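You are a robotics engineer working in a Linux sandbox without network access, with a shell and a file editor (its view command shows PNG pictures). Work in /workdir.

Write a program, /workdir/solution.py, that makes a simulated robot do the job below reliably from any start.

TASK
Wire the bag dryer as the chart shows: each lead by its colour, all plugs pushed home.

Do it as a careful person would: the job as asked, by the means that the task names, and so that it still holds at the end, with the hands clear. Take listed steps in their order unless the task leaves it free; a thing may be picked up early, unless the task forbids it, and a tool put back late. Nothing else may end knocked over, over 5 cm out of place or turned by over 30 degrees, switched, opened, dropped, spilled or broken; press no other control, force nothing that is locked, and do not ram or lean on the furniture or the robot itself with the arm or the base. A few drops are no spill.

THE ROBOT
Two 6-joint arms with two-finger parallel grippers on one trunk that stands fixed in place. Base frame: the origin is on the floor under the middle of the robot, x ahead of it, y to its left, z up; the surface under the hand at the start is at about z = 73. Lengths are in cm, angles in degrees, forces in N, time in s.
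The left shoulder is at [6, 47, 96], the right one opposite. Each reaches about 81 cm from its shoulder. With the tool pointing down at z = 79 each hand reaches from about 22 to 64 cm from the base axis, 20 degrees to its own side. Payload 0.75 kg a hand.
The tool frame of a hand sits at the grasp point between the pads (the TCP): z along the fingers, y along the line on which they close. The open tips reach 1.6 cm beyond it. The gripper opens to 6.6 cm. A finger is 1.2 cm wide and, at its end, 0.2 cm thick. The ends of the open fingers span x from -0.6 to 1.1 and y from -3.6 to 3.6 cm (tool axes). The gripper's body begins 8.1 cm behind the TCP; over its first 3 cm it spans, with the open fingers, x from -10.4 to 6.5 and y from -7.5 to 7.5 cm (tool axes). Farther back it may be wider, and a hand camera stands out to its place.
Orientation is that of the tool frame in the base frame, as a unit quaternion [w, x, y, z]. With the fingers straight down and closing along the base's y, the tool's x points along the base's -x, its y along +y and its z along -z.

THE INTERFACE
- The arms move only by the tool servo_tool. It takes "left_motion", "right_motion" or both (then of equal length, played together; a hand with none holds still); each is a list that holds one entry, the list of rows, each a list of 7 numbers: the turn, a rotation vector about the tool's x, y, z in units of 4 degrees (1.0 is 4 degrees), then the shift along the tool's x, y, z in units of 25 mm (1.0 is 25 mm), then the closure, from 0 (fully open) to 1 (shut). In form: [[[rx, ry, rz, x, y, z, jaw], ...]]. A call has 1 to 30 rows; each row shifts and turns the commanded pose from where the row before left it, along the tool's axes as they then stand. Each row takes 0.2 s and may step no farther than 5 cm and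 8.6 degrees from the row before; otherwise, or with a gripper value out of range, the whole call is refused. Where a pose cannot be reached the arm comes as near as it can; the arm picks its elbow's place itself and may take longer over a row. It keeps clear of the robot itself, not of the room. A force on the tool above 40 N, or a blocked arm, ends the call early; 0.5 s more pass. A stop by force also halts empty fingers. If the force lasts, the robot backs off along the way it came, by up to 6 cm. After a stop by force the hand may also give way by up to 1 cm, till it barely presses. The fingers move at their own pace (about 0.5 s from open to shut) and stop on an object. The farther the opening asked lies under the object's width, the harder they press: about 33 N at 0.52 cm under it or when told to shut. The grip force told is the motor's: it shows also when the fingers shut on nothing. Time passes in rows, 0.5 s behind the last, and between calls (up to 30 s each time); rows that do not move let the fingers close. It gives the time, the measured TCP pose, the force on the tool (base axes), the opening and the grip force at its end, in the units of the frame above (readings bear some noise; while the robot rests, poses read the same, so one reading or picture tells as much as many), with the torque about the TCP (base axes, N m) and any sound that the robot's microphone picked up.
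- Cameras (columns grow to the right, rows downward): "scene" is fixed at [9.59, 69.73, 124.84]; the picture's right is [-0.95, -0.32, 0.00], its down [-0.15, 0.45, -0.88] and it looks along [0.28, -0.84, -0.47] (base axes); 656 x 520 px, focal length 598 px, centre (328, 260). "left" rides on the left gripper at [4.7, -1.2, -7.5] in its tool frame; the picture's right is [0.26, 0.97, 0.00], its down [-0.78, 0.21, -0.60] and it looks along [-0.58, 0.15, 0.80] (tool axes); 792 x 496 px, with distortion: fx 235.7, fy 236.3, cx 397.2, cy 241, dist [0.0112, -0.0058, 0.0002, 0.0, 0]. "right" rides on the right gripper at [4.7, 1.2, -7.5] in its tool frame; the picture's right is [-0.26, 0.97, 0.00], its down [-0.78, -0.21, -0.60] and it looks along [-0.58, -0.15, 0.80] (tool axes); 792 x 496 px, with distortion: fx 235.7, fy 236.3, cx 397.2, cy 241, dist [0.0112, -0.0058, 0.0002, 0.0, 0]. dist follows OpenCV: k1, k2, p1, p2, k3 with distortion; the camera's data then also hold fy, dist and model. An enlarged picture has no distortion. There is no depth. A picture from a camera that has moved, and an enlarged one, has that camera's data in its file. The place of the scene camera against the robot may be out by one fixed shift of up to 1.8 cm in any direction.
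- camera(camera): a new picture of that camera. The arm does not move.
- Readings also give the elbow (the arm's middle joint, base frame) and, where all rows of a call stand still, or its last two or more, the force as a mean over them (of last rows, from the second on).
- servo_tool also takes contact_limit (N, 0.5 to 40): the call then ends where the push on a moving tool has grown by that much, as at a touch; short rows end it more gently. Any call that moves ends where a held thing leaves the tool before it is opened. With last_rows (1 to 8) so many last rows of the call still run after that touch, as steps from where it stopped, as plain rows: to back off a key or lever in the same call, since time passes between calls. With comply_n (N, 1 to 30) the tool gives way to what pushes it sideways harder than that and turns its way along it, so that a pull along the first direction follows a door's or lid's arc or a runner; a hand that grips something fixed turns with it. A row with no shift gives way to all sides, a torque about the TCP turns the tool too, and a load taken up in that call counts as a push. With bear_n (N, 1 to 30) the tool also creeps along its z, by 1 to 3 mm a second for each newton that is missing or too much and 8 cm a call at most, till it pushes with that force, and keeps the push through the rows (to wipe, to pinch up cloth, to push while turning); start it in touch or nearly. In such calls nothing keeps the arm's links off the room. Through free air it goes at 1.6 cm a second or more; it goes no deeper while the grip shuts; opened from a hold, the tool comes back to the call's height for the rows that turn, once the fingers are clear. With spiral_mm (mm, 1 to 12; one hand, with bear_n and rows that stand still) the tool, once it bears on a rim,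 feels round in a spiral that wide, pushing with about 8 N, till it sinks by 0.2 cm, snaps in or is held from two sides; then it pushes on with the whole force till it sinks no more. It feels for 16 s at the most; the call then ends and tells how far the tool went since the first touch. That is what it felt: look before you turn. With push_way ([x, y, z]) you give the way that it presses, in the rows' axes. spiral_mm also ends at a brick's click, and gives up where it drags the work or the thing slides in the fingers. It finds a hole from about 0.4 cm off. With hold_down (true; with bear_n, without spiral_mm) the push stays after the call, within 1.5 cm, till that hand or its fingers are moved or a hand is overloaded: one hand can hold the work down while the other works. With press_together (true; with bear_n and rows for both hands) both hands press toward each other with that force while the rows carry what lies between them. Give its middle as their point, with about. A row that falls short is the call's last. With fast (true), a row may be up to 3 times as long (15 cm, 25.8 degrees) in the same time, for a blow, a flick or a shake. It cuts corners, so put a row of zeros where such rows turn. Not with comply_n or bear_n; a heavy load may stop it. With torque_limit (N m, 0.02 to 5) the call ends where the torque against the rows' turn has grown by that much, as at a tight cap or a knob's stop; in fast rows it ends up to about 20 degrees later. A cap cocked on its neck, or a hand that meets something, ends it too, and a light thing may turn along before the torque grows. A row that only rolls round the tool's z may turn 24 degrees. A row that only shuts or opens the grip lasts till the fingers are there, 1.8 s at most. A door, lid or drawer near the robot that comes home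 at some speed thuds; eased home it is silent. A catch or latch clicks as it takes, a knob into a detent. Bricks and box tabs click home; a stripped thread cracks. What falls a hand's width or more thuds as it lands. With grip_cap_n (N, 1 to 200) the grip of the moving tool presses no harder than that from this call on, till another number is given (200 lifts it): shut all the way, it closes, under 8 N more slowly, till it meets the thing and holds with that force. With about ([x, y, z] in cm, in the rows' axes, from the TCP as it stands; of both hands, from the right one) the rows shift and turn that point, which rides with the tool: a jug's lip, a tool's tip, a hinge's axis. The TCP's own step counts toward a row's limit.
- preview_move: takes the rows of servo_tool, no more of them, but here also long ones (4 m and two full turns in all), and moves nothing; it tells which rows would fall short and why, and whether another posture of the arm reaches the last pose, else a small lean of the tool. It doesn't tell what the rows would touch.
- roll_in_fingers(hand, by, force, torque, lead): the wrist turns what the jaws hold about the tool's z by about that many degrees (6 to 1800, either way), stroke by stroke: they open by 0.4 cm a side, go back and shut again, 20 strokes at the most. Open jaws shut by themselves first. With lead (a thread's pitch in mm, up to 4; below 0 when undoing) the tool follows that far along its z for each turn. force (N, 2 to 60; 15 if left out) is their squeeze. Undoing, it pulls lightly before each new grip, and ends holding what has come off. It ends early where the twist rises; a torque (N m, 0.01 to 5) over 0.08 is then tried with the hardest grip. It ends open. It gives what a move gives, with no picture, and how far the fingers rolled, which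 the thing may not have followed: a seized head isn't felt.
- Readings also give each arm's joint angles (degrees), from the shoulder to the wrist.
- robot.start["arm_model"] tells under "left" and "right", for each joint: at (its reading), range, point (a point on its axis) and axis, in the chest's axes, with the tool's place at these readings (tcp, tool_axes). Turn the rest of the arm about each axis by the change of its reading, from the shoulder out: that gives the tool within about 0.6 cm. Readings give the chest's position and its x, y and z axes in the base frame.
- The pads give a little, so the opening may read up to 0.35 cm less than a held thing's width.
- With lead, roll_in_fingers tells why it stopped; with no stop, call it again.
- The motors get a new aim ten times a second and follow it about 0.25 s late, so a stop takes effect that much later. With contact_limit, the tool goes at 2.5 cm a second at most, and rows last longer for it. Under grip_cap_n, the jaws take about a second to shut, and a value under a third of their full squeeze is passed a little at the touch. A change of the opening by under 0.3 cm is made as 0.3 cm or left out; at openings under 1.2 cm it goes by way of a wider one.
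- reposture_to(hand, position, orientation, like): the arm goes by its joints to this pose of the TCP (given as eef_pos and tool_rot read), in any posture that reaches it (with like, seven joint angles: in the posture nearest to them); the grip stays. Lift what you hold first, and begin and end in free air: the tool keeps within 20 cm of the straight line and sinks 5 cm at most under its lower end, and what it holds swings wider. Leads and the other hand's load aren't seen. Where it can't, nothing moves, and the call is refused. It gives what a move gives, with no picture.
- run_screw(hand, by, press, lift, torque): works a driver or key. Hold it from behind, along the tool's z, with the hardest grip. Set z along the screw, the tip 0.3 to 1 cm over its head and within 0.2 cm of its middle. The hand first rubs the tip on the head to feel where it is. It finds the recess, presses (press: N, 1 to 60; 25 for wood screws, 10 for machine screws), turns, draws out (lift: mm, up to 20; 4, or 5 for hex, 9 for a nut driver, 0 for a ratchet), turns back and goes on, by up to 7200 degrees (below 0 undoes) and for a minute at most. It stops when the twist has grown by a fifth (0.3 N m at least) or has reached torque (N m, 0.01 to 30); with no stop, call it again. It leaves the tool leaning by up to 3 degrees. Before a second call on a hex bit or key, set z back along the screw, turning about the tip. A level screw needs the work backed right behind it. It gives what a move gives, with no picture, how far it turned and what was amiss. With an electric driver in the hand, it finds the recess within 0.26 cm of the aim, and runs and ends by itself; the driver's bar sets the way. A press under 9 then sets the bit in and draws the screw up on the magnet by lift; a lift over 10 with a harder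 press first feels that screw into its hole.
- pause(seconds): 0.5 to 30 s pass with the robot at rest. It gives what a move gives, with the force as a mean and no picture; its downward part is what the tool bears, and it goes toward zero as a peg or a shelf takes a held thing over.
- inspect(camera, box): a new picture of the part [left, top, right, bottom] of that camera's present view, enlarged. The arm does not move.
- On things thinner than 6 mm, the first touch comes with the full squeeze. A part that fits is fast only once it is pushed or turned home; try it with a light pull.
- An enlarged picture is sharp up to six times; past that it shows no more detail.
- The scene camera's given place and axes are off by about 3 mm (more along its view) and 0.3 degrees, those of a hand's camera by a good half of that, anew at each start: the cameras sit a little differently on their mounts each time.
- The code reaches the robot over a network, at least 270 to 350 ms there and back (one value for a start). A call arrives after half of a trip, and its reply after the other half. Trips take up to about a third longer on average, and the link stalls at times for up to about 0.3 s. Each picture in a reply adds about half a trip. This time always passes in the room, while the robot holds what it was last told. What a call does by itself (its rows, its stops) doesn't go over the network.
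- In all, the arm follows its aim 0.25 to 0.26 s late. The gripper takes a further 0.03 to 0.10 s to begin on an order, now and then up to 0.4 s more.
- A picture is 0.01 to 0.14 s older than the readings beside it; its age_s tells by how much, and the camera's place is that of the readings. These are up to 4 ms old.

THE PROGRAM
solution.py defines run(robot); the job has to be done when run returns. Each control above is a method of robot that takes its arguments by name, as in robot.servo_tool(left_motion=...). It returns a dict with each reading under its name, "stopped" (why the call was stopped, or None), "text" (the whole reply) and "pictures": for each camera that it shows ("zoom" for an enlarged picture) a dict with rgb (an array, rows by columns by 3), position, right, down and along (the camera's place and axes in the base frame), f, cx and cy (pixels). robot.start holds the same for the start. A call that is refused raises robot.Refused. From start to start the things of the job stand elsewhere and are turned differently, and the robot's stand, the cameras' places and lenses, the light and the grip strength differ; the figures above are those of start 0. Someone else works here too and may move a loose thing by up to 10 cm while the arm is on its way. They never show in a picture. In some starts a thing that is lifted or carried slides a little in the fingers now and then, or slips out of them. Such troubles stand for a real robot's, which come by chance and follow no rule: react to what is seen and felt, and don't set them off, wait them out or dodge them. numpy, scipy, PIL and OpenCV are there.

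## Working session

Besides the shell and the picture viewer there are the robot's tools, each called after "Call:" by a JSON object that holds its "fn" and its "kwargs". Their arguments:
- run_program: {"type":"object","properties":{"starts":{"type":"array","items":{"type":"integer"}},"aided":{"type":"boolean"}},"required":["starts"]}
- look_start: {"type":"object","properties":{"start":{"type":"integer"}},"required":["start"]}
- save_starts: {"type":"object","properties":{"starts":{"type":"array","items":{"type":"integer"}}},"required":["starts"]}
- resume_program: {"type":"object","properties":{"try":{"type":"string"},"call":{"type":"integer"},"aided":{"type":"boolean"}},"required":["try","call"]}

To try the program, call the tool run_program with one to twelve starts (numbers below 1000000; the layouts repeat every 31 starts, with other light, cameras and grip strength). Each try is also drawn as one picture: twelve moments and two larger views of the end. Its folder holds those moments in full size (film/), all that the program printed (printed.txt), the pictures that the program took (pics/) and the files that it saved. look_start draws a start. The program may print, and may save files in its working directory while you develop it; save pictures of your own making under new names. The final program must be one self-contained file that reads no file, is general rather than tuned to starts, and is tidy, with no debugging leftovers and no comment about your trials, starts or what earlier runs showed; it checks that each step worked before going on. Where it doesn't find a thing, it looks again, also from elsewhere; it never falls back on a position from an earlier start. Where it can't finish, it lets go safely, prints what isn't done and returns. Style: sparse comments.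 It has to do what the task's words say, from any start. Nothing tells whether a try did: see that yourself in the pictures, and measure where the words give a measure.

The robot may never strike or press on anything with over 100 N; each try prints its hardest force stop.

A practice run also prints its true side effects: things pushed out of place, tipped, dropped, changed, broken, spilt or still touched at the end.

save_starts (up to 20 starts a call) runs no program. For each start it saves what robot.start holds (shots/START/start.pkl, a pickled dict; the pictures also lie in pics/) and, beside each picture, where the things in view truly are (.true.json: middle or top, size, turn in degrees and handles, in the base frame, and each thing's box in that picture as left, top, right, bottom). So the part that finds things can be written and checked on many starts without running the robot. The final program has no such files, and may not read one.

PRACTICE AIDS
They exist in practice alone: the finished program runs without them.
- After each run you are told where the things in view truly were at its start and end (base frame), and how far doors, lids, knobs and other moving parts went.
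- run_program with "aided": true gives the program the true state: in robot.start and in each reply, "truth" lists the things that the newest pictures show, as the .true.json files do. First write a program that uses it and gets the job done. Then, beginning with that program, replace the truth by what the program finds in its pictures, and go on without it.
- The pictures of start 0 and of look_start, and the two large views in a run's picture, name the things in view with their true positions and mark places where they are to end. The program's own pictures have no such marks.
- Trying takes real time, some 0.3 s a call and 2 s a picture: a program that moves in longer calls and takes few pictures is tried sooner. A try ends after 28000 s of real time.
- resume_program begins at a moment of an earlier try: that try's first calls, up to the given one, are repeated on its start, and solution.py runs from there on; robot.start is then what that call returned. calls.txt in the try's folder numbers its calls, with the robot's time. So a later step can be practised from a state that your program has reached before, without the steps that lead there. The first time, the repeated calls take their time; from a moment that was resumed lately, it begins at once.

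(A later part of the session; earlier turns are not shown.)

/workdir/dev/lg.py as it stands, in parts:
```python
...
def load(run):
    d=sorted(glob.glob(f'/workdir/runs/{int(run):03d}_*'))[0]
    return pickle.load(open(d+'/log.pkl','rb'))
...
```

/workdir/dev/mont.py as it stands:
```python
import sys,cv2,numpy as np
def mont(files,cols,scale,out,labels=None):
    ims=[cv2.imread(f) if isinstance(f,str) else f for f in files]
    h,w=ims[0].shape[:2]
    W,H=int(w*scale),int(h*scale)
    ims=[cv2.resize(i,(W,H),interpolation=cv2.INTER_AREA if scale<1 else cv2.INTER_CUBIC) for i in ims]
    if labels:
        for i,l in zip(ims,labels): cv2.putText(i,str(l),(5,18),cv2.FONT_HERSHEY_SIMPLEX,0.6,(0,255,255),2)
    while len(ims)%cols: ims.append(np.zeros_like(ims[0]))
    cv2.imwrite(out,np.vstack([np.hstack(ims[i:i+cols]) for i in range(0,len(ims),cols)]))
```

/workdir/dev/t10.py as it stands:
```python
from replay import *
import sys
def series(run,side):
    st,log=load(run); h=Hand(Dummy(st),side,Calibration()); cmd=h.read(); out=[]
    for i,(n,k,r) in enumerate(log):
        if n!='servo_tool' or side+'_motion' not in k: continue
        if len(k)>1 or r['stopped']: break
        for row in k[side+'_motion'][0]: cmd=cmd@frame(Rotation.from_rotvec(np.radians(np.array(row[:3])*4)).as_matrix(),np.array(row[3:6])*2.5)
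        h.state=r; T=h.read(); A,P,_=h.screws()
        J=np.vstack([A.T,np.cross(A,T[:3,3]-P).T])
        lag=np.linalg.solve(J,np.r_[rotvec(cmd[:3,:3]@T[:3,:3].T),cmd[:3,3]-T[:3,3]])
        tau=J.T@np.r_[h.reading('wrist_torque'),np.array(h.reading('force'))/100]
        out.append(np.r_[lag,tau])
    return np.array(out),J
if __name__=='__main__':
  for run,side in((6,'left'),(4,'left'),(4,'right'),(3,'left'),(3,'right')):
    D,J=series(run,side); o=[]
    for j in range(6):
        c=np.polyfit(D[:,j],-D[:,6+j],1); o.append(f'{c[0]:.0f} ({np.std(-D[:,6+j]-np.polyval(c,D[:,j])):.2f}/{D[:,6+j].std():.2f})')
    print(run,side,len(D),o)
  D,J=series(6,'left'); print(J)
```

Call:
{"fn": "run_program", "kwargs": {"starts": [10], "aided": true}}

```text
start 10: the program ran to its end; ended at 198 s after 166 calls; force stops 0; side effects: none; picture: runs/008_start10/film.png
truly, at the start (base frame, cm): red lead middle [24.1, 8.8, 73.2]; red plug middle [30.8, -7.6, 73.6], turned -108.0 degrees; red plug middle [39.1, 18.1, 73.6], turned -108.0 degrees; white lead middle [33.1, 0.8, 73.3]; white plug middle [42.9, -5.2, 73.6], turned -79.0 degrees; white plug middle [39.9, 10.0, 73.6], turned -79.0 degrees; yellow lead middle [28.5, -28.5, 73.3]; yellow plug middle [36.3, -20.3, 73.6], turned -87.0 degrees; yellow plug middle [37.1, -35.8, 73.6], turned -87.0 degrees; blue lead middle [28.0, -26.4, 73.2]; blue plug middle [41.7, -15.3, 73.6], turned -101.0 degrees; blue plug middle [36.6, -41.8, 73.6], turned -101.0 degrees; wiring chart middle [71.9, -10.0, 86.3], turned -90.0 degrees
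truly, at the end (base frame, cm): red lead middle [24.1, 8.8, 73.2]; red plug middle [30.8, -7.6, 73.6], turned -108.0 degrees; red plug middle [39.1, 18.1, 73.6], turned -108.0 degrees; white lead middle [33.1, 0.8, 73.3]; white plug middle [42.9, -5.2, 73.6], turned -79.0 degrees; white plug middle [39.9, 10.0, 73.6], turned -79.0 degrees; yellow lead middle [28.5, -28.5, 73.3]; yellow plug middle [36.3, -20.3, 73.6], turned -87.0 degrees; yellow plug middle [37.1, -35.8, 73.6], turned -87.0 degrees; blue lead middle [28.0, -26.4, 73.2]; blue plug middle [41.7, -15.3, 73.6], turned -101.0 degrees; blue plug middle [36.6, -41.8, 73.6], turned -101.0 degrees
left 27 [0.2 0.1] [9.33 2.35] True
left 47 [0.11 0.05] [0.24 0.45] True
left 31 [0.22 0.09] [0.39 0.07] True
right 34 [0.16 0.08] [1.67 4.24] True
right 36 [0.13 0.05] [0.31 0.51] True
right 24 [0.25 0.11] [0.07 0.13] True
[ 47.81 -10.01  73.27  -0.15]
left 15 [0.55 0.18] [0.35 0.64] True
left 13 [0.34 0.09] [0.35 0.46] True
left 13 [0.5  0.15] [0.15 0.38] True
left 13 [0.45 0.14] [0.11 0.3 ] True
left 20 [0.26 0.07] [0.09 0.43] True
left 14 [0.35 0.11] [0.1  0.14] True
[-2.94  4.83  6.63] [-0.9, 1.0, 0.4] None
[-2.26  4.99  7.2 ] [-1.7, 5.7, -0.4] None
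[-1.61  5.32  7.3 ] [0.5, -2.1, 0.5] None
[-1.62  5.34  7.27] [0.4, -0.3, 0.7] None
[-1.09  5.62  7.43] [-2.3, 4.5, 0.4] None
[-0.85  5.75  7.01] [0.1, -1.6, 0.7] None
[-4.14 10.06  1.88] [-0.5, 1.1, 0.9] None
[-4.1  10.06  1.63] [-5.4, 7.6, 7.6] None
[-4.08 10.04  1.63] [-10.2, 12.8, 14.3] None
[-4.06 10.    1.6 ] [-11.9, 13.8, 19.0] None
right 8 [1.36 0.46] [0.29 0.67] True
right 8 [1.38 0.49] [0.16 0.8 ] True
right 8 [1.05 0.38] [0.22 0.43] True
right 10 [0.68 0.24] [0.17 0.33] True
right 15 [0.41 0.14] [0.18 0.18] True
right 16 [0.36 0.12] [0.11 0.22] True
[ -9.38 -25.51   4.84] [-1.7, -0.5, 0.6] None
[ -8.72 -25.83   4.93] [-2.6, 0.1, 0.0] None
[ -8.11 -26.06   4.87] [-1.6, 0.5, 0.3] None
[ -7.55 -26.28   4.82] [-1.7, -0.9, 0.8] None
[ -6.92 -26.6    4.89] [-2.2, -0.4, 0.8] None
[ -6.3  -26.68   4.83] [-2.2, -0.1, 0.7] None
[-3.87 -9.98  2.19] [-0.5, 0.1, -0.2] None
[-3.72 -9.91  2.04] [-0.7, -0.9, 1.6] None
[-3.76 -9.99  1.59] [-4.5, -2.0, 4.1] None
[-3.72 -9.95  1.58] [-14.0, -8.2, 21.1] None
```

```bash
cd /workdir/dev; python3 - <<'E'
from replay import *
from t10 import series
st,log=load(8)
for i,(n,k,r) in enumerate(log):
    if n=='servo_tool' and (r['stopped'] or 140<i<146): print(i+1,list(k),len(list(k.values())[0][0]),r['right_eef_pos'],r['right_grip_width'],r['stopped'],[l for l in r['text'].split('\n') if not l.startswith(('left_', 'right_', 'chest', 't:'))])
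for side in('left','right'):
    D,J=series(8,side); print(np.c_[np.degrees(D[:,:6]),D[:,6:]][-13:-2:2 if side=='left' else 1])
E
```

```text
142 ['right_motion'] 1 [39.93, -36.05, 77.99] 0.0 None ["right joints allow a turn about the tool's z of: [20.0, -340.0]"]
143 ['right_motion'] 2 [39.96, -36.04, 77.99] 0.0 None ["right joints allow a turn about the tool's z of: [20.0, -340.0]"]
144 ['right_motion'] 1 [40.56, -36.36, 78.06] 0.0 None ["right joints allow a turn about the tool's z of: [20.0, -340.0]"]
145 ['right_motion'] 2 [40.59, -36.35, 78.06] 0.0 None ["right joints allow a turn about the tool's z of: [20.0, -340.0]"]
146 ['right_motion'] 1 [41.19, -36.43, 77.99] 0.0 None ["right joints allow a turn about the tool's z of: [20.0, -340.0]"]
[[ -5.81  16.88 -24.69   5.64   7.64 -14.02  -0.28   0.15   1.13   0.11   0.92   0.02]
 [ -5.93  16.88 -24.8    5.76   7.64 -13.83   0.15  -0.25   0.8    0.1    0.73   0.  ]
 [ -5.9   17.09 -24.85   5.57   7.59 -13.66  -0.22  -0.22   0.17  -0.04   0.29   0.  ]
 [ -5.83  17.22 -24.61   5.32   7.13 -13.3   -0.38  -2.48   0.7   -0.06   1.62  -0.02]
 [ -5.88  17.63 -24.5    5.49   6.61 -13.06  -0.13  -4.85   1.    -0.03   2.84  -0.06]
 [ -5.91  18.08 -24.53   5.64   6.28 -12.95   0.28  -7.13   0.25  -0.18   3.14  -0.12]]
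[[-109.02  -10.85 -150.12   82.51  143.87  -89.22   -0.2    -0.3     0.29    0.      0.18   -0.01]
 [-108.1   -10.59 -151.36   74.08  146.04  -79.82    0.08    0.09    0.8     0.09    0.33   -0.01]
 [-106.86  -10.49 -151.84   71.58  147.01  -76.8    -0.15    0.36    0.47    0.11    0.16    0.06]
 [-106.89   -9.85 -151.63   77.35  145.61  -82.61    0.1    -0.03    0.51    0.08    0.25    0.01]
 [-106.78   -9.85 -151.52   76.94  145.55  -82.      0.14    0.2     0.22    0.05    0.06    0.  ]
 [-106.9   -10.46 -150.22   85.62  143.94  -90.5    -0.27    0.07    0.45    0.05    0.28    0.02]
 [-106.81  -10.43 -150.21   86.12  143.89  -90.96   -0.2    -0.49    0.1    -0.      0.24    0.02]
 [-107.23  -12.4  -148.14   91.91  143.14  -96.74    0.8    -1.42    0.55    0.19    0.32    0.02]
 [-107.21  -12.6  -147.92   92.37  143.04  -97.03    0.41   -0.81    1.08    0.25    0.51    0.04]
 [-107.41  -12.16 -147.25   95.85  141.42 -100.93    0.78   -5.4     2.63    0.36    2.     -0.07]
 [-107.6   -12.4  -147.01   96.63  141.09 -101.91    0.68   -6.17    1.84    0.3     1.83   -0.02]]
```

```bash
cd /workdir; ls; ls dev runs; cat dev/build.sh; wc -l dev/p*.py
```

```text
dev
pics
runs
shots
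solution.py
start0
dev:
D.pkl
ba.pkl
ba.py
ba2.py
ba3.pkl
ba3.py
base0.py
build.sh
core.py
d_log.py
geo.py
labels.pkl
lg.py
m0.png
m1.png
m2.png
m3.png
mksheet.py
mktpl.py
mktpl2.py
mont.py
p0_head.py
p1_geo.py
p2_panels.py
p4_arms.py
p9_sheet.py
ref_blower.png
ref_counter.png
ref_plate.png
ref_timer.png
ref_warmer.png
replay.py
t1.py
t10.py
t2.py
t3.py
t4.py
t5.py
t6.py
t7.py
t8.py
t9.py
views.pkl
x1.py
x2.py
x3.py

runs:
003_start0
004_start0
005_start0
006_start0
007_start0
008_start10
#!/bin/bash
# usage: build.sh [extra files]  -> dev/core.py (library) and ../solution.py
cd /workdir/dev; cat p[0-9]_*.py > core.py
if [ $# -gt 0 ]; then cat core.py "$@" > ../solution.py; else cp core.py ../solution.py; fi
   15 dev/p0_head.py
   68 dev/p1_geo.py
  173 dev/p2_panels.py
  164 dev/p4_arms.py
   52 dev/p9_sheet.py
  472 total
```

```bash
cd /workdir/dev; cat p0_head.py p1_geo.py p2_panels.py
```

```text
"""Wires the bag dryer as its chart shows.

Lengths are in cm. The bench frame has its origin at the foot of the timer's front panel, x into the
units, y to the left and z up. The arms' readings are too coarse for the sockets, so each hand camera
finds its own place from the print on the front panels, and the plugs are measured in the same pictures.
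"""
import base64
from functools import lru_cache

import cv2
import numpy as np
from numpy.linalg import inv, norm
from scipy.optimize import least_squares
from scipy.spatial.transform import Rotation


# ---------------------------------------------------------------- geometry

def frame(turn=np.eye(3), place=(0, 0, 0)):
    pose = np.eye(4)
    pose[:3, :3], pose[:3, 3] = turn, place
    return pose


def shift(x=0.0, y=0.0, z=0.0):
    return frame(place=(x, y, z))


def turned(yaw=0.0, pitch=0.0, roll=0.0):
    """A turn in degrees; a positive pitch raises the x axis."""
    return frame(Rotation.from_euler('ZYX', [yaw, -pitch, roll], degrees=True).as_matrix())


def angles(pose):
    return Rotation.from_matrix(pose[:3, :3]).as_euler('ZYX', degrees=True) * [1, -1, 1]


def twist(six):
    return frame(Rotation.from_rotvec(six[:3]).as_matrix(), six[3:])


def rotvec(turn):
    return Rotation.from_matrix(turn[:3, :3]).as_rotvec()


def carry(pose, points):
    return np.asarray(points, float) @ pose[:3, :3].T + pose[:3, 3]


class Picture:
    """A camera picture; `read` is the camera's pose by the arm's readings."""

    def __init__(self, shot):
        self.rgb = np.ascontiguousarray(shot['rgb'])
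        self.grey = cv2.cvtColor(self.rgb, cv2.COLOR_RGB2GRAY).astype(np.float32)
        self.size = np.array(self.grey.shape[::-1])
        self.focal = np.array([shot['f'], shot.get('fy', shot['f'])])
        self.centre = np.array([shot['cx'], shot['cy']]) - 0.5
        self.k1, self.k2 = shot.get('dist', (0, 0))[:2]
        axes = np.column_stack([shot['right'], shot['down'], shot['along']])
        self.read = frame(Rotation.from_matrix(axes).as_matrix(), shot['position'])

    def bulge(self, flat):
        r2 = np.minimum((flat ** 2).sum(-1, keepdims=True), 5)
        return 1 + self.k1 * r2 + self.k2 * r2 ** 2

    def pixels(self, points):
        flat = points[..., :2] / np.maximum(points[..., 2:], 1e-3)
        return flat * self.bulge(flat) * self.focal + self.centre

    def rays(self, pixels):
        flat = seen = (np.asarray(pixels, float) - self.centre) / self.focal
        for _ in range(4):
            flat = seen / self.bulge(flat)
        return np.concatenate([flat, np.ones_like(flat[..., :1])], -1)

    def shows(self, pixels):
        return ((pixels >= 0) & (pixels <= self.size - 1)).all(-1)

    def sample(self, image, pixels):
        pixels = pixels.astype(np.float32)
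        return cv2.remap(image, pixels[..., 0], pixels[..., 1], cv2.INTER_LINEAR)


# ---------------------------------------------------------------- the front panels

SOCKET_Z = 4.0
# name: (y of the middle, grey of the paint, grey of the print, half length of the name)
UNITS = {'paste warmer': (28.43, 82, 205, 4.5), 'bag counter': (15.77, 145, 35, 4.2),
         'timer': (0.0, 190, 35, 4.4), 'drying plate': (-17.48, 48, 200, 4.4), 'blower': (-30.97, 66, 170, 3.0)}
# name: (unit, y from the unit's middle, radius of the bore)
SOCKETS = {'1': ('timer', 6, 0.325), '2': ('timer', 2, 0.225), '3': ('timer', -2, 0.325), '4': ('timer', -6, 0.325),
           'paste warmer': ('paste warmer', 0, 0.325), 'bag counter': ('bag counter', 0, 0.225),
           'drying plate': ('drying plate', 0, 0.325), 'blower': ('blower', 0, 0.325)}
GRAIN, PANEL_Y, PANEL_Z = 0.02, 8.0, 7.4


def socket_pose(name):
    unit, y, _ = SOCKETS[name]
    return shift(0, UNITS[unit][0] + y, SOCKET_Z)


@lru_cache(None)
def panel_art(unit):
    """The unit's panel as seen from the front, and its landmarks as (y, z, half width, half height)."""
    sheet = cv2.imdecode(np.frombuffer(base64.b64decode(LETTERING), np.uint8), cv2.IMREAD_GRAYSCALE) / 255
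    _, paint, ink, half = UNITS[unit]
    art = np.full((round(PANEL_Z / GRAIN), round(2 * PANEL_Y / GRAIN)), paint, np.float32)

    def stamp(letters, y, top):
        row, col = round((PANEL_Z - top) / GRAIN), round((PANEL_Y - y) / GRAIN) - letters.shape[1] // 2
        art[row:row + letters.shape[0], col:col + letters.shape[1]] += letters * (ink - paint)

    line = 55 * list(UNITS).index(unit)
    stamp(sheet[line:line + 55], 0, 1.8)
    marks = [(y, 1.2, 0.72, 0.56) for y in np.linspace(0.6 - half, half - 0.6, round(1.8 * half))]
    rows, cols = np.indices(art.shape) + 0.5
    for name, (owner, y, bore) in SOCKETS.items():
        if owner != unit:
            continue
        if unit == 'timer':
            stamp(sheet[330:, 60 * int(name) - 60:60 * int(name)], y, 6.5)
            marks.append((y, 5.8, 0.64, 0.72))
        else:
            stamp(sheet[275:330, 130:260] if unit == 'bag counter' else sheet[275:330, :130], 0, 6.4)
            marks += [(0.6, 5.84, 0.72, 0.56), (-0.7, 5.84, 0.64, 0.56)]
        radius = np.hypot(PANEL_Y - cols * GRAIN - y, PANEL_Z - rows * GRAIN - SOCKET_Z)
        art += np.clip((bore + 0.07 - radius) / GRAIN + 0.5, 0, 1) * (150 - paint)
        art += np.clip((bore - radius) / GRAIN + 0.5, 0, 1) * (35 - 150)
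        marks.append((y, SOCKET_Z, bore + 0.2, bore + 0.2))
    return art, marks


def panel_grid(y, z, half_y, half_z, step):
    ys = y - step * np.arange(-round(half_y / step), round(half_y / step) + 1)
    zs = z - step * np.arange(-round(half_z / step), round(half_z / step) + 1)
    return np.stack(np.broadcast_arrays(0.0, ys[None, :], zs[:, None]), -1)


@lru_cache(None)
def art_patch(unit, mark, step, blur_y, blur_z):
    art = cv2.GaussianBlur(panel_art(unit)[0], (0, 0), sigmaX=blur_y / GRAIN, sigmaY=blur_z / GRAIN)
    grid = panel_grid(*mark, step)
    cols, rows = (PANEL_Y - grid[..., 1]) / GRAIN - 0.5, (PANEL_Z - grid[..., 2]) / GRAIN - 0.5
    return cv2.remap(art, cols.astype(np.float32), rows.astype(np.float32), cv2.INTER_LINEAR)


def best_match(image, patch):
    """The correlation at the best place of the patch, and that place's offset from the image's middle."""
    score = cv2.matchTemplate(image, patch, cv2.TM_CCOEFF_NORMED)
    row, col = np.unravel_index(score.argmax(), score.shape)
    if not (0 < row < score.shape[0] - 1 and 0 < col < score.shape[1] - 1):
        return 0.0, np.zeros(2)
    fine = [(a - c) / (2 * (a - 2 * b + c) - 1e-9)
            for a, b, c in (score[row, col - 1:col + 2], score[row - 1:row + 2, col])]
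    return float(score[row, col]), np.array([col, row]) + fine - (np.array(score.shape[::-1]) - 1) / 2


def spot_landmarks(picture, camera, reach, least):
    """Rows of (bench point, ray, its error) for the landmarks found within `reach` of where they are due."""
    found = []
    for unit, (middle, *_) in UNITS.items():
        to_camera = inv(camera) @ shift(y=middle)
        for mark in panel_art(unit)[1]:
            y, z, half_y, half_z = mark
            corners = carry(to_camera, [(0, y + a * half_y, z + b * half_z) for a in (-1, 1) for b in (-1, 1)])
            px = picture.pixels(corners)
            if corners[:, 2].min() < 2 or not picture.shows(px).all():
                continue
            pixel = np.array([2 * half_y / norm(px[2] - px[0]), 2 * half_z / norm(px[1] - px[0])])
            if pixel.max() > 0.25:
                continue
            step = 0.02 if pixel.min() < 0.04 and reach < 0.5 else 0.04
            blur = 0.015 * 1.5 ** np.maximum(0, np.round(np.log(0.65 * pixel / 0.015) / np.log(1.5)))
            patch = art_patch(unit, mark, step, *blur)
            grid = panel_grid(y, z, half_y + reach, half_z + reach, step)
            score, off = best_match(picture.sample(picture.grey, picture.pixels(carry(to_camera, grid))), patch)
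            if score > least:
                seen = carry(to_camera, (0, y - off[0] * step, z - off[1] * step))
                error = np.hypot(0.25 / picture.focal[0], 0.008 / seen[2])
                found.append([0, middle + y, z, *(seen[:2] / seen[2]), error])
    return found


def fit_camera(found, camera, prior, slack, tolerance):
    """The camera pose that fits the landmarks, held loosely to the prior; also the inliers and the pose's spread."""
    found = np.array(found)
    sigma = np.repeat([np.radians(slack[0]), slack[1]], 3)

    def misses(pose):
        seen = carry(inv(pose), found[:, :3])
        return (seen[:, :2] / seen[:, 2:] - found[:, 3:5]) / found[:, 5:]

    def residuals(six, weights):
        pose = camera @ twist(six)
        off = inv(prior) @ pose
        return np.r_[(misses(pose) * weights[:, None]).ravel(), np.r_[rotvec(off), off[:3, 3]] / sigma]

    six = np.zeros(6)
    for scale in (*np.geomspace(tolerance, 2, 5), 2):
        weights = 1 / (1 + (norm(misses(camera @ twist(six)), axis=1) / scale) ** 2)
        now = residuals(six, weights)
        slope = np.column_stack([(residuals(six + 1e-5 * e, weights) - now) / 1e-5 for e in np.eye(6)])
        six = six - np.linalg.lstsq(slope, now, rcond=None)[0]
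    pose = camera @ twist(six)
    spread = np.sqrt(np.diag(inv(slope.T @ slope)))
    return pose, found[norm(misses(pose), axis=1) < 3], (np.degrees(norm(spread[:3])), norm(spread[3:]))


def agreeing(found, camera):
    """The camera turned by the offset on which most landmarks agree."""
    found = np.array(found)
    due = carry(inv(camera), found[:, :3])
    due /= norm(due, axis=1, keepdims=True)
    seen = np.column_stack([found[:, 3:5], np.ones(len(found))])
    turns = np.cross(seen / norm(seen, axis=1, keepdims=True), due)
    close = norm(turns[:, None] - turns[None], axis=2) < 0.015
    return camera @ twist(np.r_[turns[close[close.sum(1).argmax()]].mean(0), 0, 0, 0])


def locate(pictures, prior, reach=1.2, slack=(2.0, 0.7)):
    """The camera's pose in the bench frame as (pose, inliers, spread), or None."""
    camera, fix = prior, None
    for radius, least, tolerance in ((reach, 0.7, 20), (0.4, 0.8, 8), (0.16, 0.86, 3)):
        found = [row for picture in pictures for row in spot_landmarks(picture, camera, radius, least)]
        if len(found) < 4:
            return None
        fix = fit_camera(found, camera if fix else agreeing(found, camera), prior, slack, tolerance)
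        camera = fix[0]
    return fix if len(fix[1]) >= 4 else None


def search_panels(pictures, guess):
    """Like locate, where the row of units may be far from the guess."""
    step, hits = 0.1, []
    for picture in pictures:
        for depth in (-3, 0, 3, 6):
            for roll in (-6, -3, 0, 3, 6):
                plane = shift(depth, guess[1, 3], 2) @ turned(roll=roll)
                grid = carry(inv(guess) @ plane, panel_grid(0, 0, 36, 7, step))
                image = picture.sample(picture.grey, picture.pixels(grid))
                image += np.indices(image.shape).sum(0) % 2 * np.float32(4)
                for unit, (middle, _, _, half) in UNITS.items():
                    score, off = best_match(image, art_patch(unit, (0, 1.3, half + 0.3, 0.8), step, 0.08, 0.1))
                    origin = plane @ shift(0, -off[0] * step - middle, -off[1] * step - 1.3)
                    hits.append((score, inv(origin) @ guess))
    best = None
    for _, camera in sorted(hits, key=lambda hit: -hit[0])[:6]:
        fix = locate(pictures, camera, 0.8, (6.0, 4.0))
        fix = fix and locate(pictures, fix[0], 0.8, (6.0, 4.0))
        if fix and (best is None or len(fix[1]) > len(best[1])):
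            best = fix
        if best and len(best[1]) >= 24:
            break
    return best if best and len(best[1]) >= 12 else None
```

```bash
cd /workdir/dev; cat p4_arms.py d_log.py lg.py replay.py; cat x3.py
```

```text
# ---------------------------------------------------------------- the arms

FINGERS_DOWN = frame(np.diag([-1.0, 1.0, -1.0]))
FULL_OPENING = 6.6


def tool_pose(x, y, z, yaw=0.0, pitch=0.0):
    return shift(x, y, z) @ turned(yaw, pitch) @ FINGERS_DOWN


def distance(a, b):
    """How far two poses lie apart, in cm and in degrees."""
    return norm(a[:3, 3] - b[:3, 3]), np.degrees(norm(rotvec(inv(a) @ b)))


class Calibration:
    """Kalman filter for where the bench stands, and how far each arm is from its readings.

    Per arm: six joint offsets, six sags under the hand's weight, and the camera's turn and shift on its mount.
    """
    ARM = {'left': slice(4, 22), 'right': slice(22, 40)}

    def __init__(self):
        arm = np.r_[[0.05] * 6, [0.015] * 6, [0.004] * 3, [0.15] * 3]
        self.values = np.r_[50.0, 0.0, 73.0, 0.0, np.zeros(36)]
        self.covariance = np.diag(np.r_[10, 20, 1, 8, arm, arm] ** 2)

    def to_bench(self, side, screws, values=None):
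        """The rigid motion that takes a read pose of this hand to its true pose in the bench frame."""
        values = self.values if values is None else values
        arm, (axes, points, levers) = values[self.ARM[side]], screws
        pose = turned(-values[3]) @ shift(*-values[:3])
        for turn, point in zip(Rotation.from_rotvec(axes * (arm[:6] + arm[6:12] * levers)[:, None]).as_matrix(), points):
            pose = pose @ frame(turn, point - turn @ point)
        return pose

    def seat(self, side, values=None):
        return twist((self.values if values is None else values)[self.ARM[side]][12:])

    def update(self, side, screws, read, camera, spread):
        def miss(values):
            off = inv(camera) @ self.to_bench(side, screws, values) @ read @ self.seat(side, values)
            return np.r_[rotvec(off), off[:3, 3]]

        noise = np.diag(np.repeat([np.radians(np.hypot(spread[0], 0.25)), np.hypot(spread[1], 0.07)], 3) ** 2)
        values = self.values
        for _ in range(3):
            now = miss(values)
            slope = np.column_stack([(miss(values + 1e-5 * e) - now) / 1e-5 for e in np.eye(len(values))])
            surprise = slope @ (values - self.values) - now
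            weight = inv(slope @ self.covariance @ slope.T + noise)
            gain = self.covariance @ slope.T @ weight
            values = self.values + gain @ surprise
        if surprise @ weight @ surprise > 40:
            return False
        self.values, self.covariance = values, self.covariance - gain @ slope @ self.covariance
        return True


class Hand:
    def __init__(self, robot, side, calibration):
        self.robot, self.side, self.calibration = robot, side, calibration
        self.sign = 1 if side == 'left' else -1
        self.state = robot.start
        self.opening = FULL_OPENING
        self.fixes = 0
        self.mount = inv(self.read()) @ Picture(robot.start['pictures'][side]).read
        self.lens = Picture(robot.start['pictures'][side])

    def reading(self, name):
        return self.state[f'{self.side}_{name}']

    def read(self):
        w, x, y, z = self.reading('tool_rot')
        return frame(Rotation.from_quat([x, y, z, w]).as_matrix(), self.reading('eef_pos'))

    def screws(self):
        """The joints' axes, points on them, and the lever that the hand's weight has about each."""
        model = self.robot.start['arm_model'][self.side]
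        pose, axes, points = frame(np.array(self.state['chest axes']).T, self.state['chest position']), [], []
        for axis, point, at, now in zip(model['axis'], model['point'], model['at'], self.reading('joint angles')):
            if norm(axis) > 0.5:
                axes.append(pose[:3, :3] @ axis)
                points.append(carry(pose, point))
                turn = Rotation.from_rotvec(np.array(axis) * np.radians(now - at)).as_matrix()
                pose = pose @ frame(turn, point - turn @ point)
        levers = (np.cross(self.read()[:3, 3] - points, (0, 0, -1)) * axes).sum(1) / 40
        return np.array(axes), np.array(points), levers

    def pose(self):
        """The tool's true pose in the bench frame."""
        return self.calibration.to_bench(self.side, self.screws()) @ self.read()

    def camera_in_tool(self):
        return self.mount @ self.calibration.seat(self.side)

    def camera(self):
        return self.pose() @ self.camera_in_tool()

    def rows(self, start, goal, step=3.0, least=1):
        way, turn = goal[:3, 3] - start[:3, 3], rotvec(inv(start) @ goal)
        count = int(max(least, np.ceil(norm(way) / step), np.ceil(np.degrees(norm(turn)) / 6)))
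        rows = []
        for i in range(count):
            axes = start[:3, :3] @ Rotation.from_rotvec(turn * i / count).as_matrix()
            rows.append([*np.degrees(turn) / count / 4, *way @ axes / count / 2.5, self.closure()])
        return rows

    def closure(self):
        return min(1.0, max(0.0, 1 - self.opening / FULL_OPENING))

    def still(self, count=1):
        return [[0.0] * 6 + [self.closure()]] * count

    def servo(self, rows, **options):
        for first in range(0, len(rows), 30):
            motion = [[[float(value) for value in row] for row in rows[first:first + 30]]]
            self.state = self.robot.servo_tool(**{f'{self.side}_motion': motion}, **options)
            if self.state['stopped']:
                break
        return self.state['stopped']

    def grip(self, opening, **options):
        self.opening = opening
        self.servo(self.still(3), **options)
        return self.reading('grip_width')

    def move(self, *goals, step=3.0, **options):
        """Moves the tool through poses of the bench frame; tells why it was stopped, if it was."""
        rows, start = [], self.pose()
        for goal in goals:
            rows += self.rows(start, goal, step)
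            start = goal
        return self.servo(rows, **options)

    def settle(self, goal, within=0.15, tries=4):
        """Moves to the goal and takes out what the soft joints leave."""
        for _ in range(tries):
            far, turn = distance(self.pose(), goal)
            if far < within and turn < 0.6 + 3 * within:
                return True
            if self.move(goal):
                return False
        return distance(self.pose(), goal)[0] < 2 * within

    def look(self):
        return Picture(self.robot.camera(camera=self.side)['pictures'][self.side])

    def zoom(self, pixel, times):
        """An enlarged picture around a pixel of the camera's view."""
        half = self.lens.size / times / 2
        middle = np.clip(pixel, half, self.lens.size - half)
        box = [int(value) for value in (*(middle - half), *(middle + half))]
        return Picture(self.robot.inspect(camera=self.side, box=box)['pictures']['zoom'])

    def pixel(self, point):
        return self.lens.pixels(carry(inv(self.camera()), point))

    def learn(self, fix):
        taken = self.calibration.update(self.side, self.screws(), self.read() @ self.mount, fix[0], fix[2])
        self.fixes += taken
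        return taken


import pickle, time, glob
np.set_printoptions(precision=2, suppress=True, linewidth=170)
RESUME = None
class Spy:
    def __init__(s, robot):
        s._r = robot; s.start = robot.start; s.log = []; s.Refused = robot.Refused; s.script = []
        if RESUME:
            s.start, log = pickle.load(open(sorted(glob.glob(f'/workdir/runs/{RESUME[0]:03d}_*'))[0] + '/log.pkl', 'rb'))
            s.script = log[:RESUME[1]]
    def __getattr__(s, name):
        f = getattr(s._r, name)
        def call(**kw):
            if s.script:
                n, k, r = s.script.pop(0)
                assert n == name, (n, name, len(s.log))
                s.log.append((n, k, r))
                if not s.script: print('--- live ---')
                return r
            r = f(**kw); s.log.append((name, kw, r)); return r
        return call
    def skip(s, hands):
        while s.script:
            n, k, r = s.script.pop(0); s.log.append((n, k, r))
            if 'left_eef_pos' in r:
                for h in hands: h.state = r
            if n == 'camera' and k['camera'] != 'scene':
                h = hands[k['camera'] == 'right']; ps = [Picture(r['pictures'][k['camera']])]
                fix = locate(ps, h.camera()) if h.fixes else search_panels(ps, h.camera())
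                if fix and len(fix[1]) >= 8: h.learn(fix)
    def save(s):
        pickle.dump((s.start, s.log), open('log.pkl', 'wb'))
def run(robot):
    spy = Spy(robot)
    try: trial(spy)
    finally: spy.save()
def extra(r):
    return [l for l in r['text'].split('\n') if not l.startswith(('left', 'right', 'chest', 't:'))]
import pickle,glob,sys,cv2,numpy as np
from mont import mont
def load(run):
    d=sorted(glob.glob(f'/workdir/runs/{int(run):03d}_*'))[0]
    return pickle.load(open(d+'/log.pkl','rb'))
def pics(log): return [(i,c,p) for i,(n,k,r) in enumerate(log) for c,p in r.get('pictures',{}).items()]
if __name__=='__main__':
    st,log=load(sys.argv[1]); P=pics(log)
    if len(sys.argv)==2: print([(n,i,c) for n,(i,c,p) in enumerate(P)]); sys.exit()
    sel=eval('np.r_['+sys.argv[2]+']'); cols=int(sys.argv[3]); sc=float(sys.argv[4])
    ims=[(P[k][2]['rgb'][::-1,::-1,::-1] if log[P[k][0]][1].get('camera')!='scene' else P[k][2]['rgb'][...,::-1]).copy() for k in sel]
    ims=[cv2.resize(i,(792,496)) for i in ims]
    mont(ims,cols,sc,'/workdir/dev/m1.png',[f'{k%len(P)}:call{P[k][0]+1}' for k in sel])
from core import *
from lg import load
np.set_printoptions(precision=2,suppress=True,linewidth=170)
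class Dummy:
    def __init__(s,st): s.start=st
def walk(run,learn=True):
    """yields (index, hand, pictures at that pose), calibrating on the way"""
    st,log=load(run); cal=Calibration(); H={s:Hand(Dummy(st),s,cal) for s in('left','right')}; i=0
    while i<len(log):
        n,k,r=log[i]
        if 'left_eef_pos' in r:
            for h in H.values(): h.state=r
        if n in('camera','inspect') and k['camera']!='scene':
            j=i; ps=[]
            while j<len(log) and log[j][0] in('camera','inspect') and log[j][1]['camera']==k['camera']:
                ps.append(Picture(list(log[j][2]['pictures'].values())[0])); ps[-1].truth=log[j][2].get('truth'); j+=1
            h=H[k['camera']]
            h.fix=None
            if learn:
                h.prior=h.camera()
                h.fix=search_panels(ps,h.camera()) if not h.fixes else locate(ps,h.camera())
            yield i,h,ps
            if h.fix and len(h.fix[1])>=8: h.learn(h.fix)
            i=j
        else: i+=1
def trial(robot):
    cal = Calibration(); L, R = Hand(robot, 'left', cal), Hand(robot, 'right', cal)
    R.move(tool_pose(-17, -30, 22, 0, 40))
    def fix(h, *more):
        pics = [h.look()]
        f = search_panels(pics, h.camera()) if not h.fixes else locate(pics, h.camera())
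        if f: print(h.side, len(f[1]), np.array(f[2]), np.array(distance(f[0], h.camera())), h.learn(f))
    for h in (L, R):
        for y, z, p, yaw in ((18, 19, 40, 0), (24, 12, 50, -8), (12, 10, 45, 8)):
            h.move(tool_pose(-13, y * h.sign, z, yaw * h.sign, p)); h.servo(h.still()); fix(h)
        h.move(tool_pose(-15, 30 * h.sign, 20, 0, 30))
    B = shift(*cal.values[:3]) @ turned(cal.values[3]); print(cal.values[:4])
    plugs = [(t['name'], inv(B) @ shift(*t['centre']) @ turned(t['yaw'] + 90)) for t in robot.start['truth'] if 'plug' in t['name']]
    for h, names in ((L, ('red plug', 'white plug')), (R, ('blue plug', 'yellow plug'))):
        for name in names:
            P = max([p for n, p in plugs if n == name], key=lambda p: p[1, 3] * h.sign)
            for yaw, pitch, up in ((0, 25, 3.5), (-70 * h.sign, 35, 5), (0, 5, 4)):
                h.move(P @ tool_pose(0, 0, up + 3, yaw, pitch)); h.settle(P @ tool_pose(0, 0, up, yaw, pitch), .4); h.servo(h.still(2))
                fix(h); h.zoom(h.pixel(P[:3, 3]), 4.5)
        h.grip(0)
        y = 4 * h.sign
        h.move(tool_pose(-6, y, 9, 0, 25)); h.settle(tool_pose(-2.2, y, 6.5, 0, 25), .3)
        for k in range(6):
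            h.move(shift(.6, .3 * h.sign) @ h.pose()); h.servo(h.still(2)); print(h.pose()[:3, 3], h.reading('force'), h.state['stopped'])
            if norm(h.reading('force')) > 22: break
        h.move(shift(-7) @ h.pose()); h.settle(tool_pose(-6, 10 * h.sign, 6, 0, 25), .3); h.settle(tool_pose(-4, 10 * h.sign, 2.4, 0, 25), .3)
        for k in range(6):
            h.move(shift(z=-.5) @ h.pose()); h.servo(h.still(2)); print(h.pose()[:3, 3], h.reading('force'), h.state['stopped'])
            if norm(h.reading('force')) > 22: break
        h.move(shift(z=8) @ h.pose()); h.move(tool_pose(-15, 30 * h.sign, 20, 0, 30))
```

```bash
cd /workdir; cd dev; python3 lg.py 8; cat t9.py; cat t10.py; cat mont.py
```

```text
[(0, 3, 'left'), (1, 6, 'left'), (2, 9, 'left'), (3, 13, 'right'), (4, 16, 'right'), (5, 19, 'right'), (6, 24, 'left'), (7, 25, 'zoom'), (8, 29, 'left'), (9, 30, 'zoom'), (10, 34, 'left'), (11, 35, 'zoom'), (12, 39, 'left'), (13, 40, 'zoom'), (14, 45, 'left'), (15, 46, 'zoom'), (16, 50, 'left'), (17, 51, 'zoom'), (18, 89, 'right'), (19, 90, 'zoom'), (20, 97, 'right'), (21, 98, 'zoom'), (22, 105, 'right'), (23, 106, 'zoom'), (24, 111, 'right'), (25, 112, 'zoom'), (26, 119, 'right'), (27, 120, 'zoom'), (28, 127, 'right'), (29, 128, 'zoom')]
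from replay import *
import itertools
from mont import mont
def parts(d):
    L,W,H,r,sl,r0,r1=d
    k=np.arange(200)+.5; zz=1-2*k/200; ph=k*2.39996; S=np.c_[np.sqrt(1-zz**2)*np.cos(ph),np.sqrt(1-zz**2)*np.sin(ph),zz]
    S=np.vstack([S]+[np.insert(np.c_[np.cos(t),np.sin(t)],a,0,1) for a in range(3) for t in [np.linspace(0,2*np.pi,24,endpoint=False)+1e-3]])
    body=np.sign(S+1e-9)*[L/2-r,W/2-r,H/2-r]+r*S-[L/2,0,0]
    t=np.linspace(0,2*np.pi,32,endpoint=False); ring=lambda x,r:np.c_[0*t+x,r*np.cos(t),r*np.sin(t)]
    return body,np.vstack([ring(-L,r0),ring(-L-sl,r1)]),np.vstack([ring(-L-sl,.2),ring(-L-sl-1.5,.2)]),np.vstack([ring(0,.275),ring(1,.275)])
out=[]
for i,h,ps in walk(6):
    if i in(72,79,82,97):
        p=ps[1]; C=h.fix[0]
        if i<90: T=inv(C)@shift(-10.83,1.5,.6)@turned(-.7)
        d=[2.6,1.3,1.2,.2,1.2,.42,.27]
        # fit by hand picked chroma edge
        f=p.rgb.astype(np.float32)+6; red=np.log(f[...,0]/f[...,1]); red=cv2.GaussianBlur(red,(0,0),.8)
        for it in range(12):
            H=[]
            for P in parts(d):
                px=p.pixels(carry(T,P)); idx=cv2.convexHull(px.astype(np.float32),returnPoints=False)[:,0]; H.append((P[idx],px[idx]))
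            X=[];N=[];U=[]
            for a in(0,1):
                P,px=H[a]; s=np.r_[0,np.cumsum(norm(np.roll(px,-1,0)-px,axis=1))]
                for t in np.arange(0,s[-1],5):
                    j=np.searchsorted(s,t,'right')-1; w=(t-s[j])/(s[j+1]-s[j]); k=(j+1)%len(P); u=px[j]*(1-w)+px[k]*w; e=px[k]-px[j]; n=np.array([e[1],-e[0]])/norm(e)
                    if any(cv2.pointPolygonTest(H[b][1].astype(np.float32),tuple(u+2*n),True)>-2 for b in range(3) if b!=a): continue
                    X.append(P[j]*(1-w)+P[k]*w);N.append(n);U.append(u)
            X,N,U=map(np.array,(X,N,U)); R=25 if it<4 else 8; tt=np.arange(-R,R+1)
            pr=p.sample(red,U[:,None]+N[:,None]*tt[None,:,None]); g=pr[:,:-2]-pr[:,2:]; j=g[:,1:-1].argmax(1)+1; a,b,c=[g[np.arange(len(g)),j+o] for o in(-1,0,1)]
            off=tt[1:-1][j]+np.clip((a-c)/(2*(a-2*b+c)-1e-9),-1,1); E=U+N*off[:,None]; ok=b>.12
            fun=lambda x:np.r_[(((p.pixels(carry(T@twist(x),X))-E)*N).sum(1))[ok],x/[.01,.01,.01,.3,.3,.3]]
            x=least_squares(fun,np.zeros(6),loss='cauchy',f_scale=1.5).x; T=T@twist(x)
        W=C@T; print(i,W[:3,3],angles(W),'in tool',(h.mount@T)[:3,3],angles(inv(turned(0,25)@FINGERS_DOWN).T.T@np.eye(4)@np.eye(4)) if 0 else angles(turned(0,25)@FINGERS_DOWN@h.mount@T),np.median(abs(off[ok])))
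        im=cv2.resize(p.rgb[...,::-1],None,fx=3,fy=3,interpolation=cv2.INTER_CUBIC)
        for P,px in H: cv2.polylines(im,[((px*3+1)*16).astype(np.int32)],True,(0,255,0),1,cv2.LINE_AA,4)
        for e in E[ok]: cv2.circle(im,tuple((e*3+1).astype(int)),2,(255,255,0),-1)
        c=(H[0][1].mean(0)*3).astype(int); out.append(np.pad(im,((600,600),(600,600),(0,0)))[c[1]+600-600:c[1]+600+450,c[0]+600-300:c[0]+600+330][::-1,::-1].copy())
mont(out,4,.75,'m1.png')
from replay import *
import sys
def series(run,side):
    st,log=load(run); h=Hand(Dummy(st),side,Calibration()); cmd=h.read(); out=[]
    for i,(n,k,r) in enumerate(log):
        if n!='servo_tool' or side+'_motion' not in k: continue
        if len(k)>1 or r['stopped']: break
        for row in k[side+'_motion'][0]: cmd=cmd@frame(Rotation.from_rotvec(np.radians(np.array(row[:3])*4)).as_matrix(),np.array(row[3:6])*2.5)
        h.state=r; T=h.read(); A,P,_=h.screws()
        J=np.vstack([A.T,np.cross(A,T[:3,3]-P).T])
        lag=np.linalg.solve(J,np.r_[rotvec(cmd[:3,:3]@T[:3,:3].T),cmd[:3,3]-T[:3,3]])
        tau=J.T@np.r_[h.reading('wrist_torque'),np.array(h.reading('force'))/100]
        out.append(np.r_[lag,tau])
    return np.array(out),J
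if __name__=='__main__':
  for run,side in((6,'left'),(4,'left'),(4,'right'),(3,'left'),(3,'right')):
    D,J=series(run,side); o=[]
    for j in range(6):
        c=np.polyfit(D[:,j],-D[:,6+j],1); o.append(f'{c[0]:.0f} ({np.std(-D[:,6+j]-np.polyval(c,D[:,j])):.2f}/{D[:,6+j].std():.2f})')
    print(run,side,len(D),o)
  D,J=series(6,'left'); print(J)
import sys,cv2,numpy as np
def mont(files,cols,scale,out,labels=None):
    ims=[cv2.imread(f) if isinstance(f,str) else f for f in files]
    h,w=ims[0].shape[:2]
    W,H=int(w*scale),int(h*scale)
    ims=[cv2.resize(i,(W,H),interpolation=cv2.INTER_AREA if scale<1 else cv2.INTER_CUBIC) for i in ims]
    if labels:
        for i,l in zip(ims,labels): cv2.putText(i,str(l),(5,18),cv2.FONT_HERSHEY_SIMPLEX,0.6,(0,255,255),2)
    while len(ims)%cols: ims.append(np.zeros_like(ims[0]))
    cv2.imwrite(out,np.vstack([np.hstack(ims[i:i+cols]) for i in range(0,len(ims),cols)]))
```

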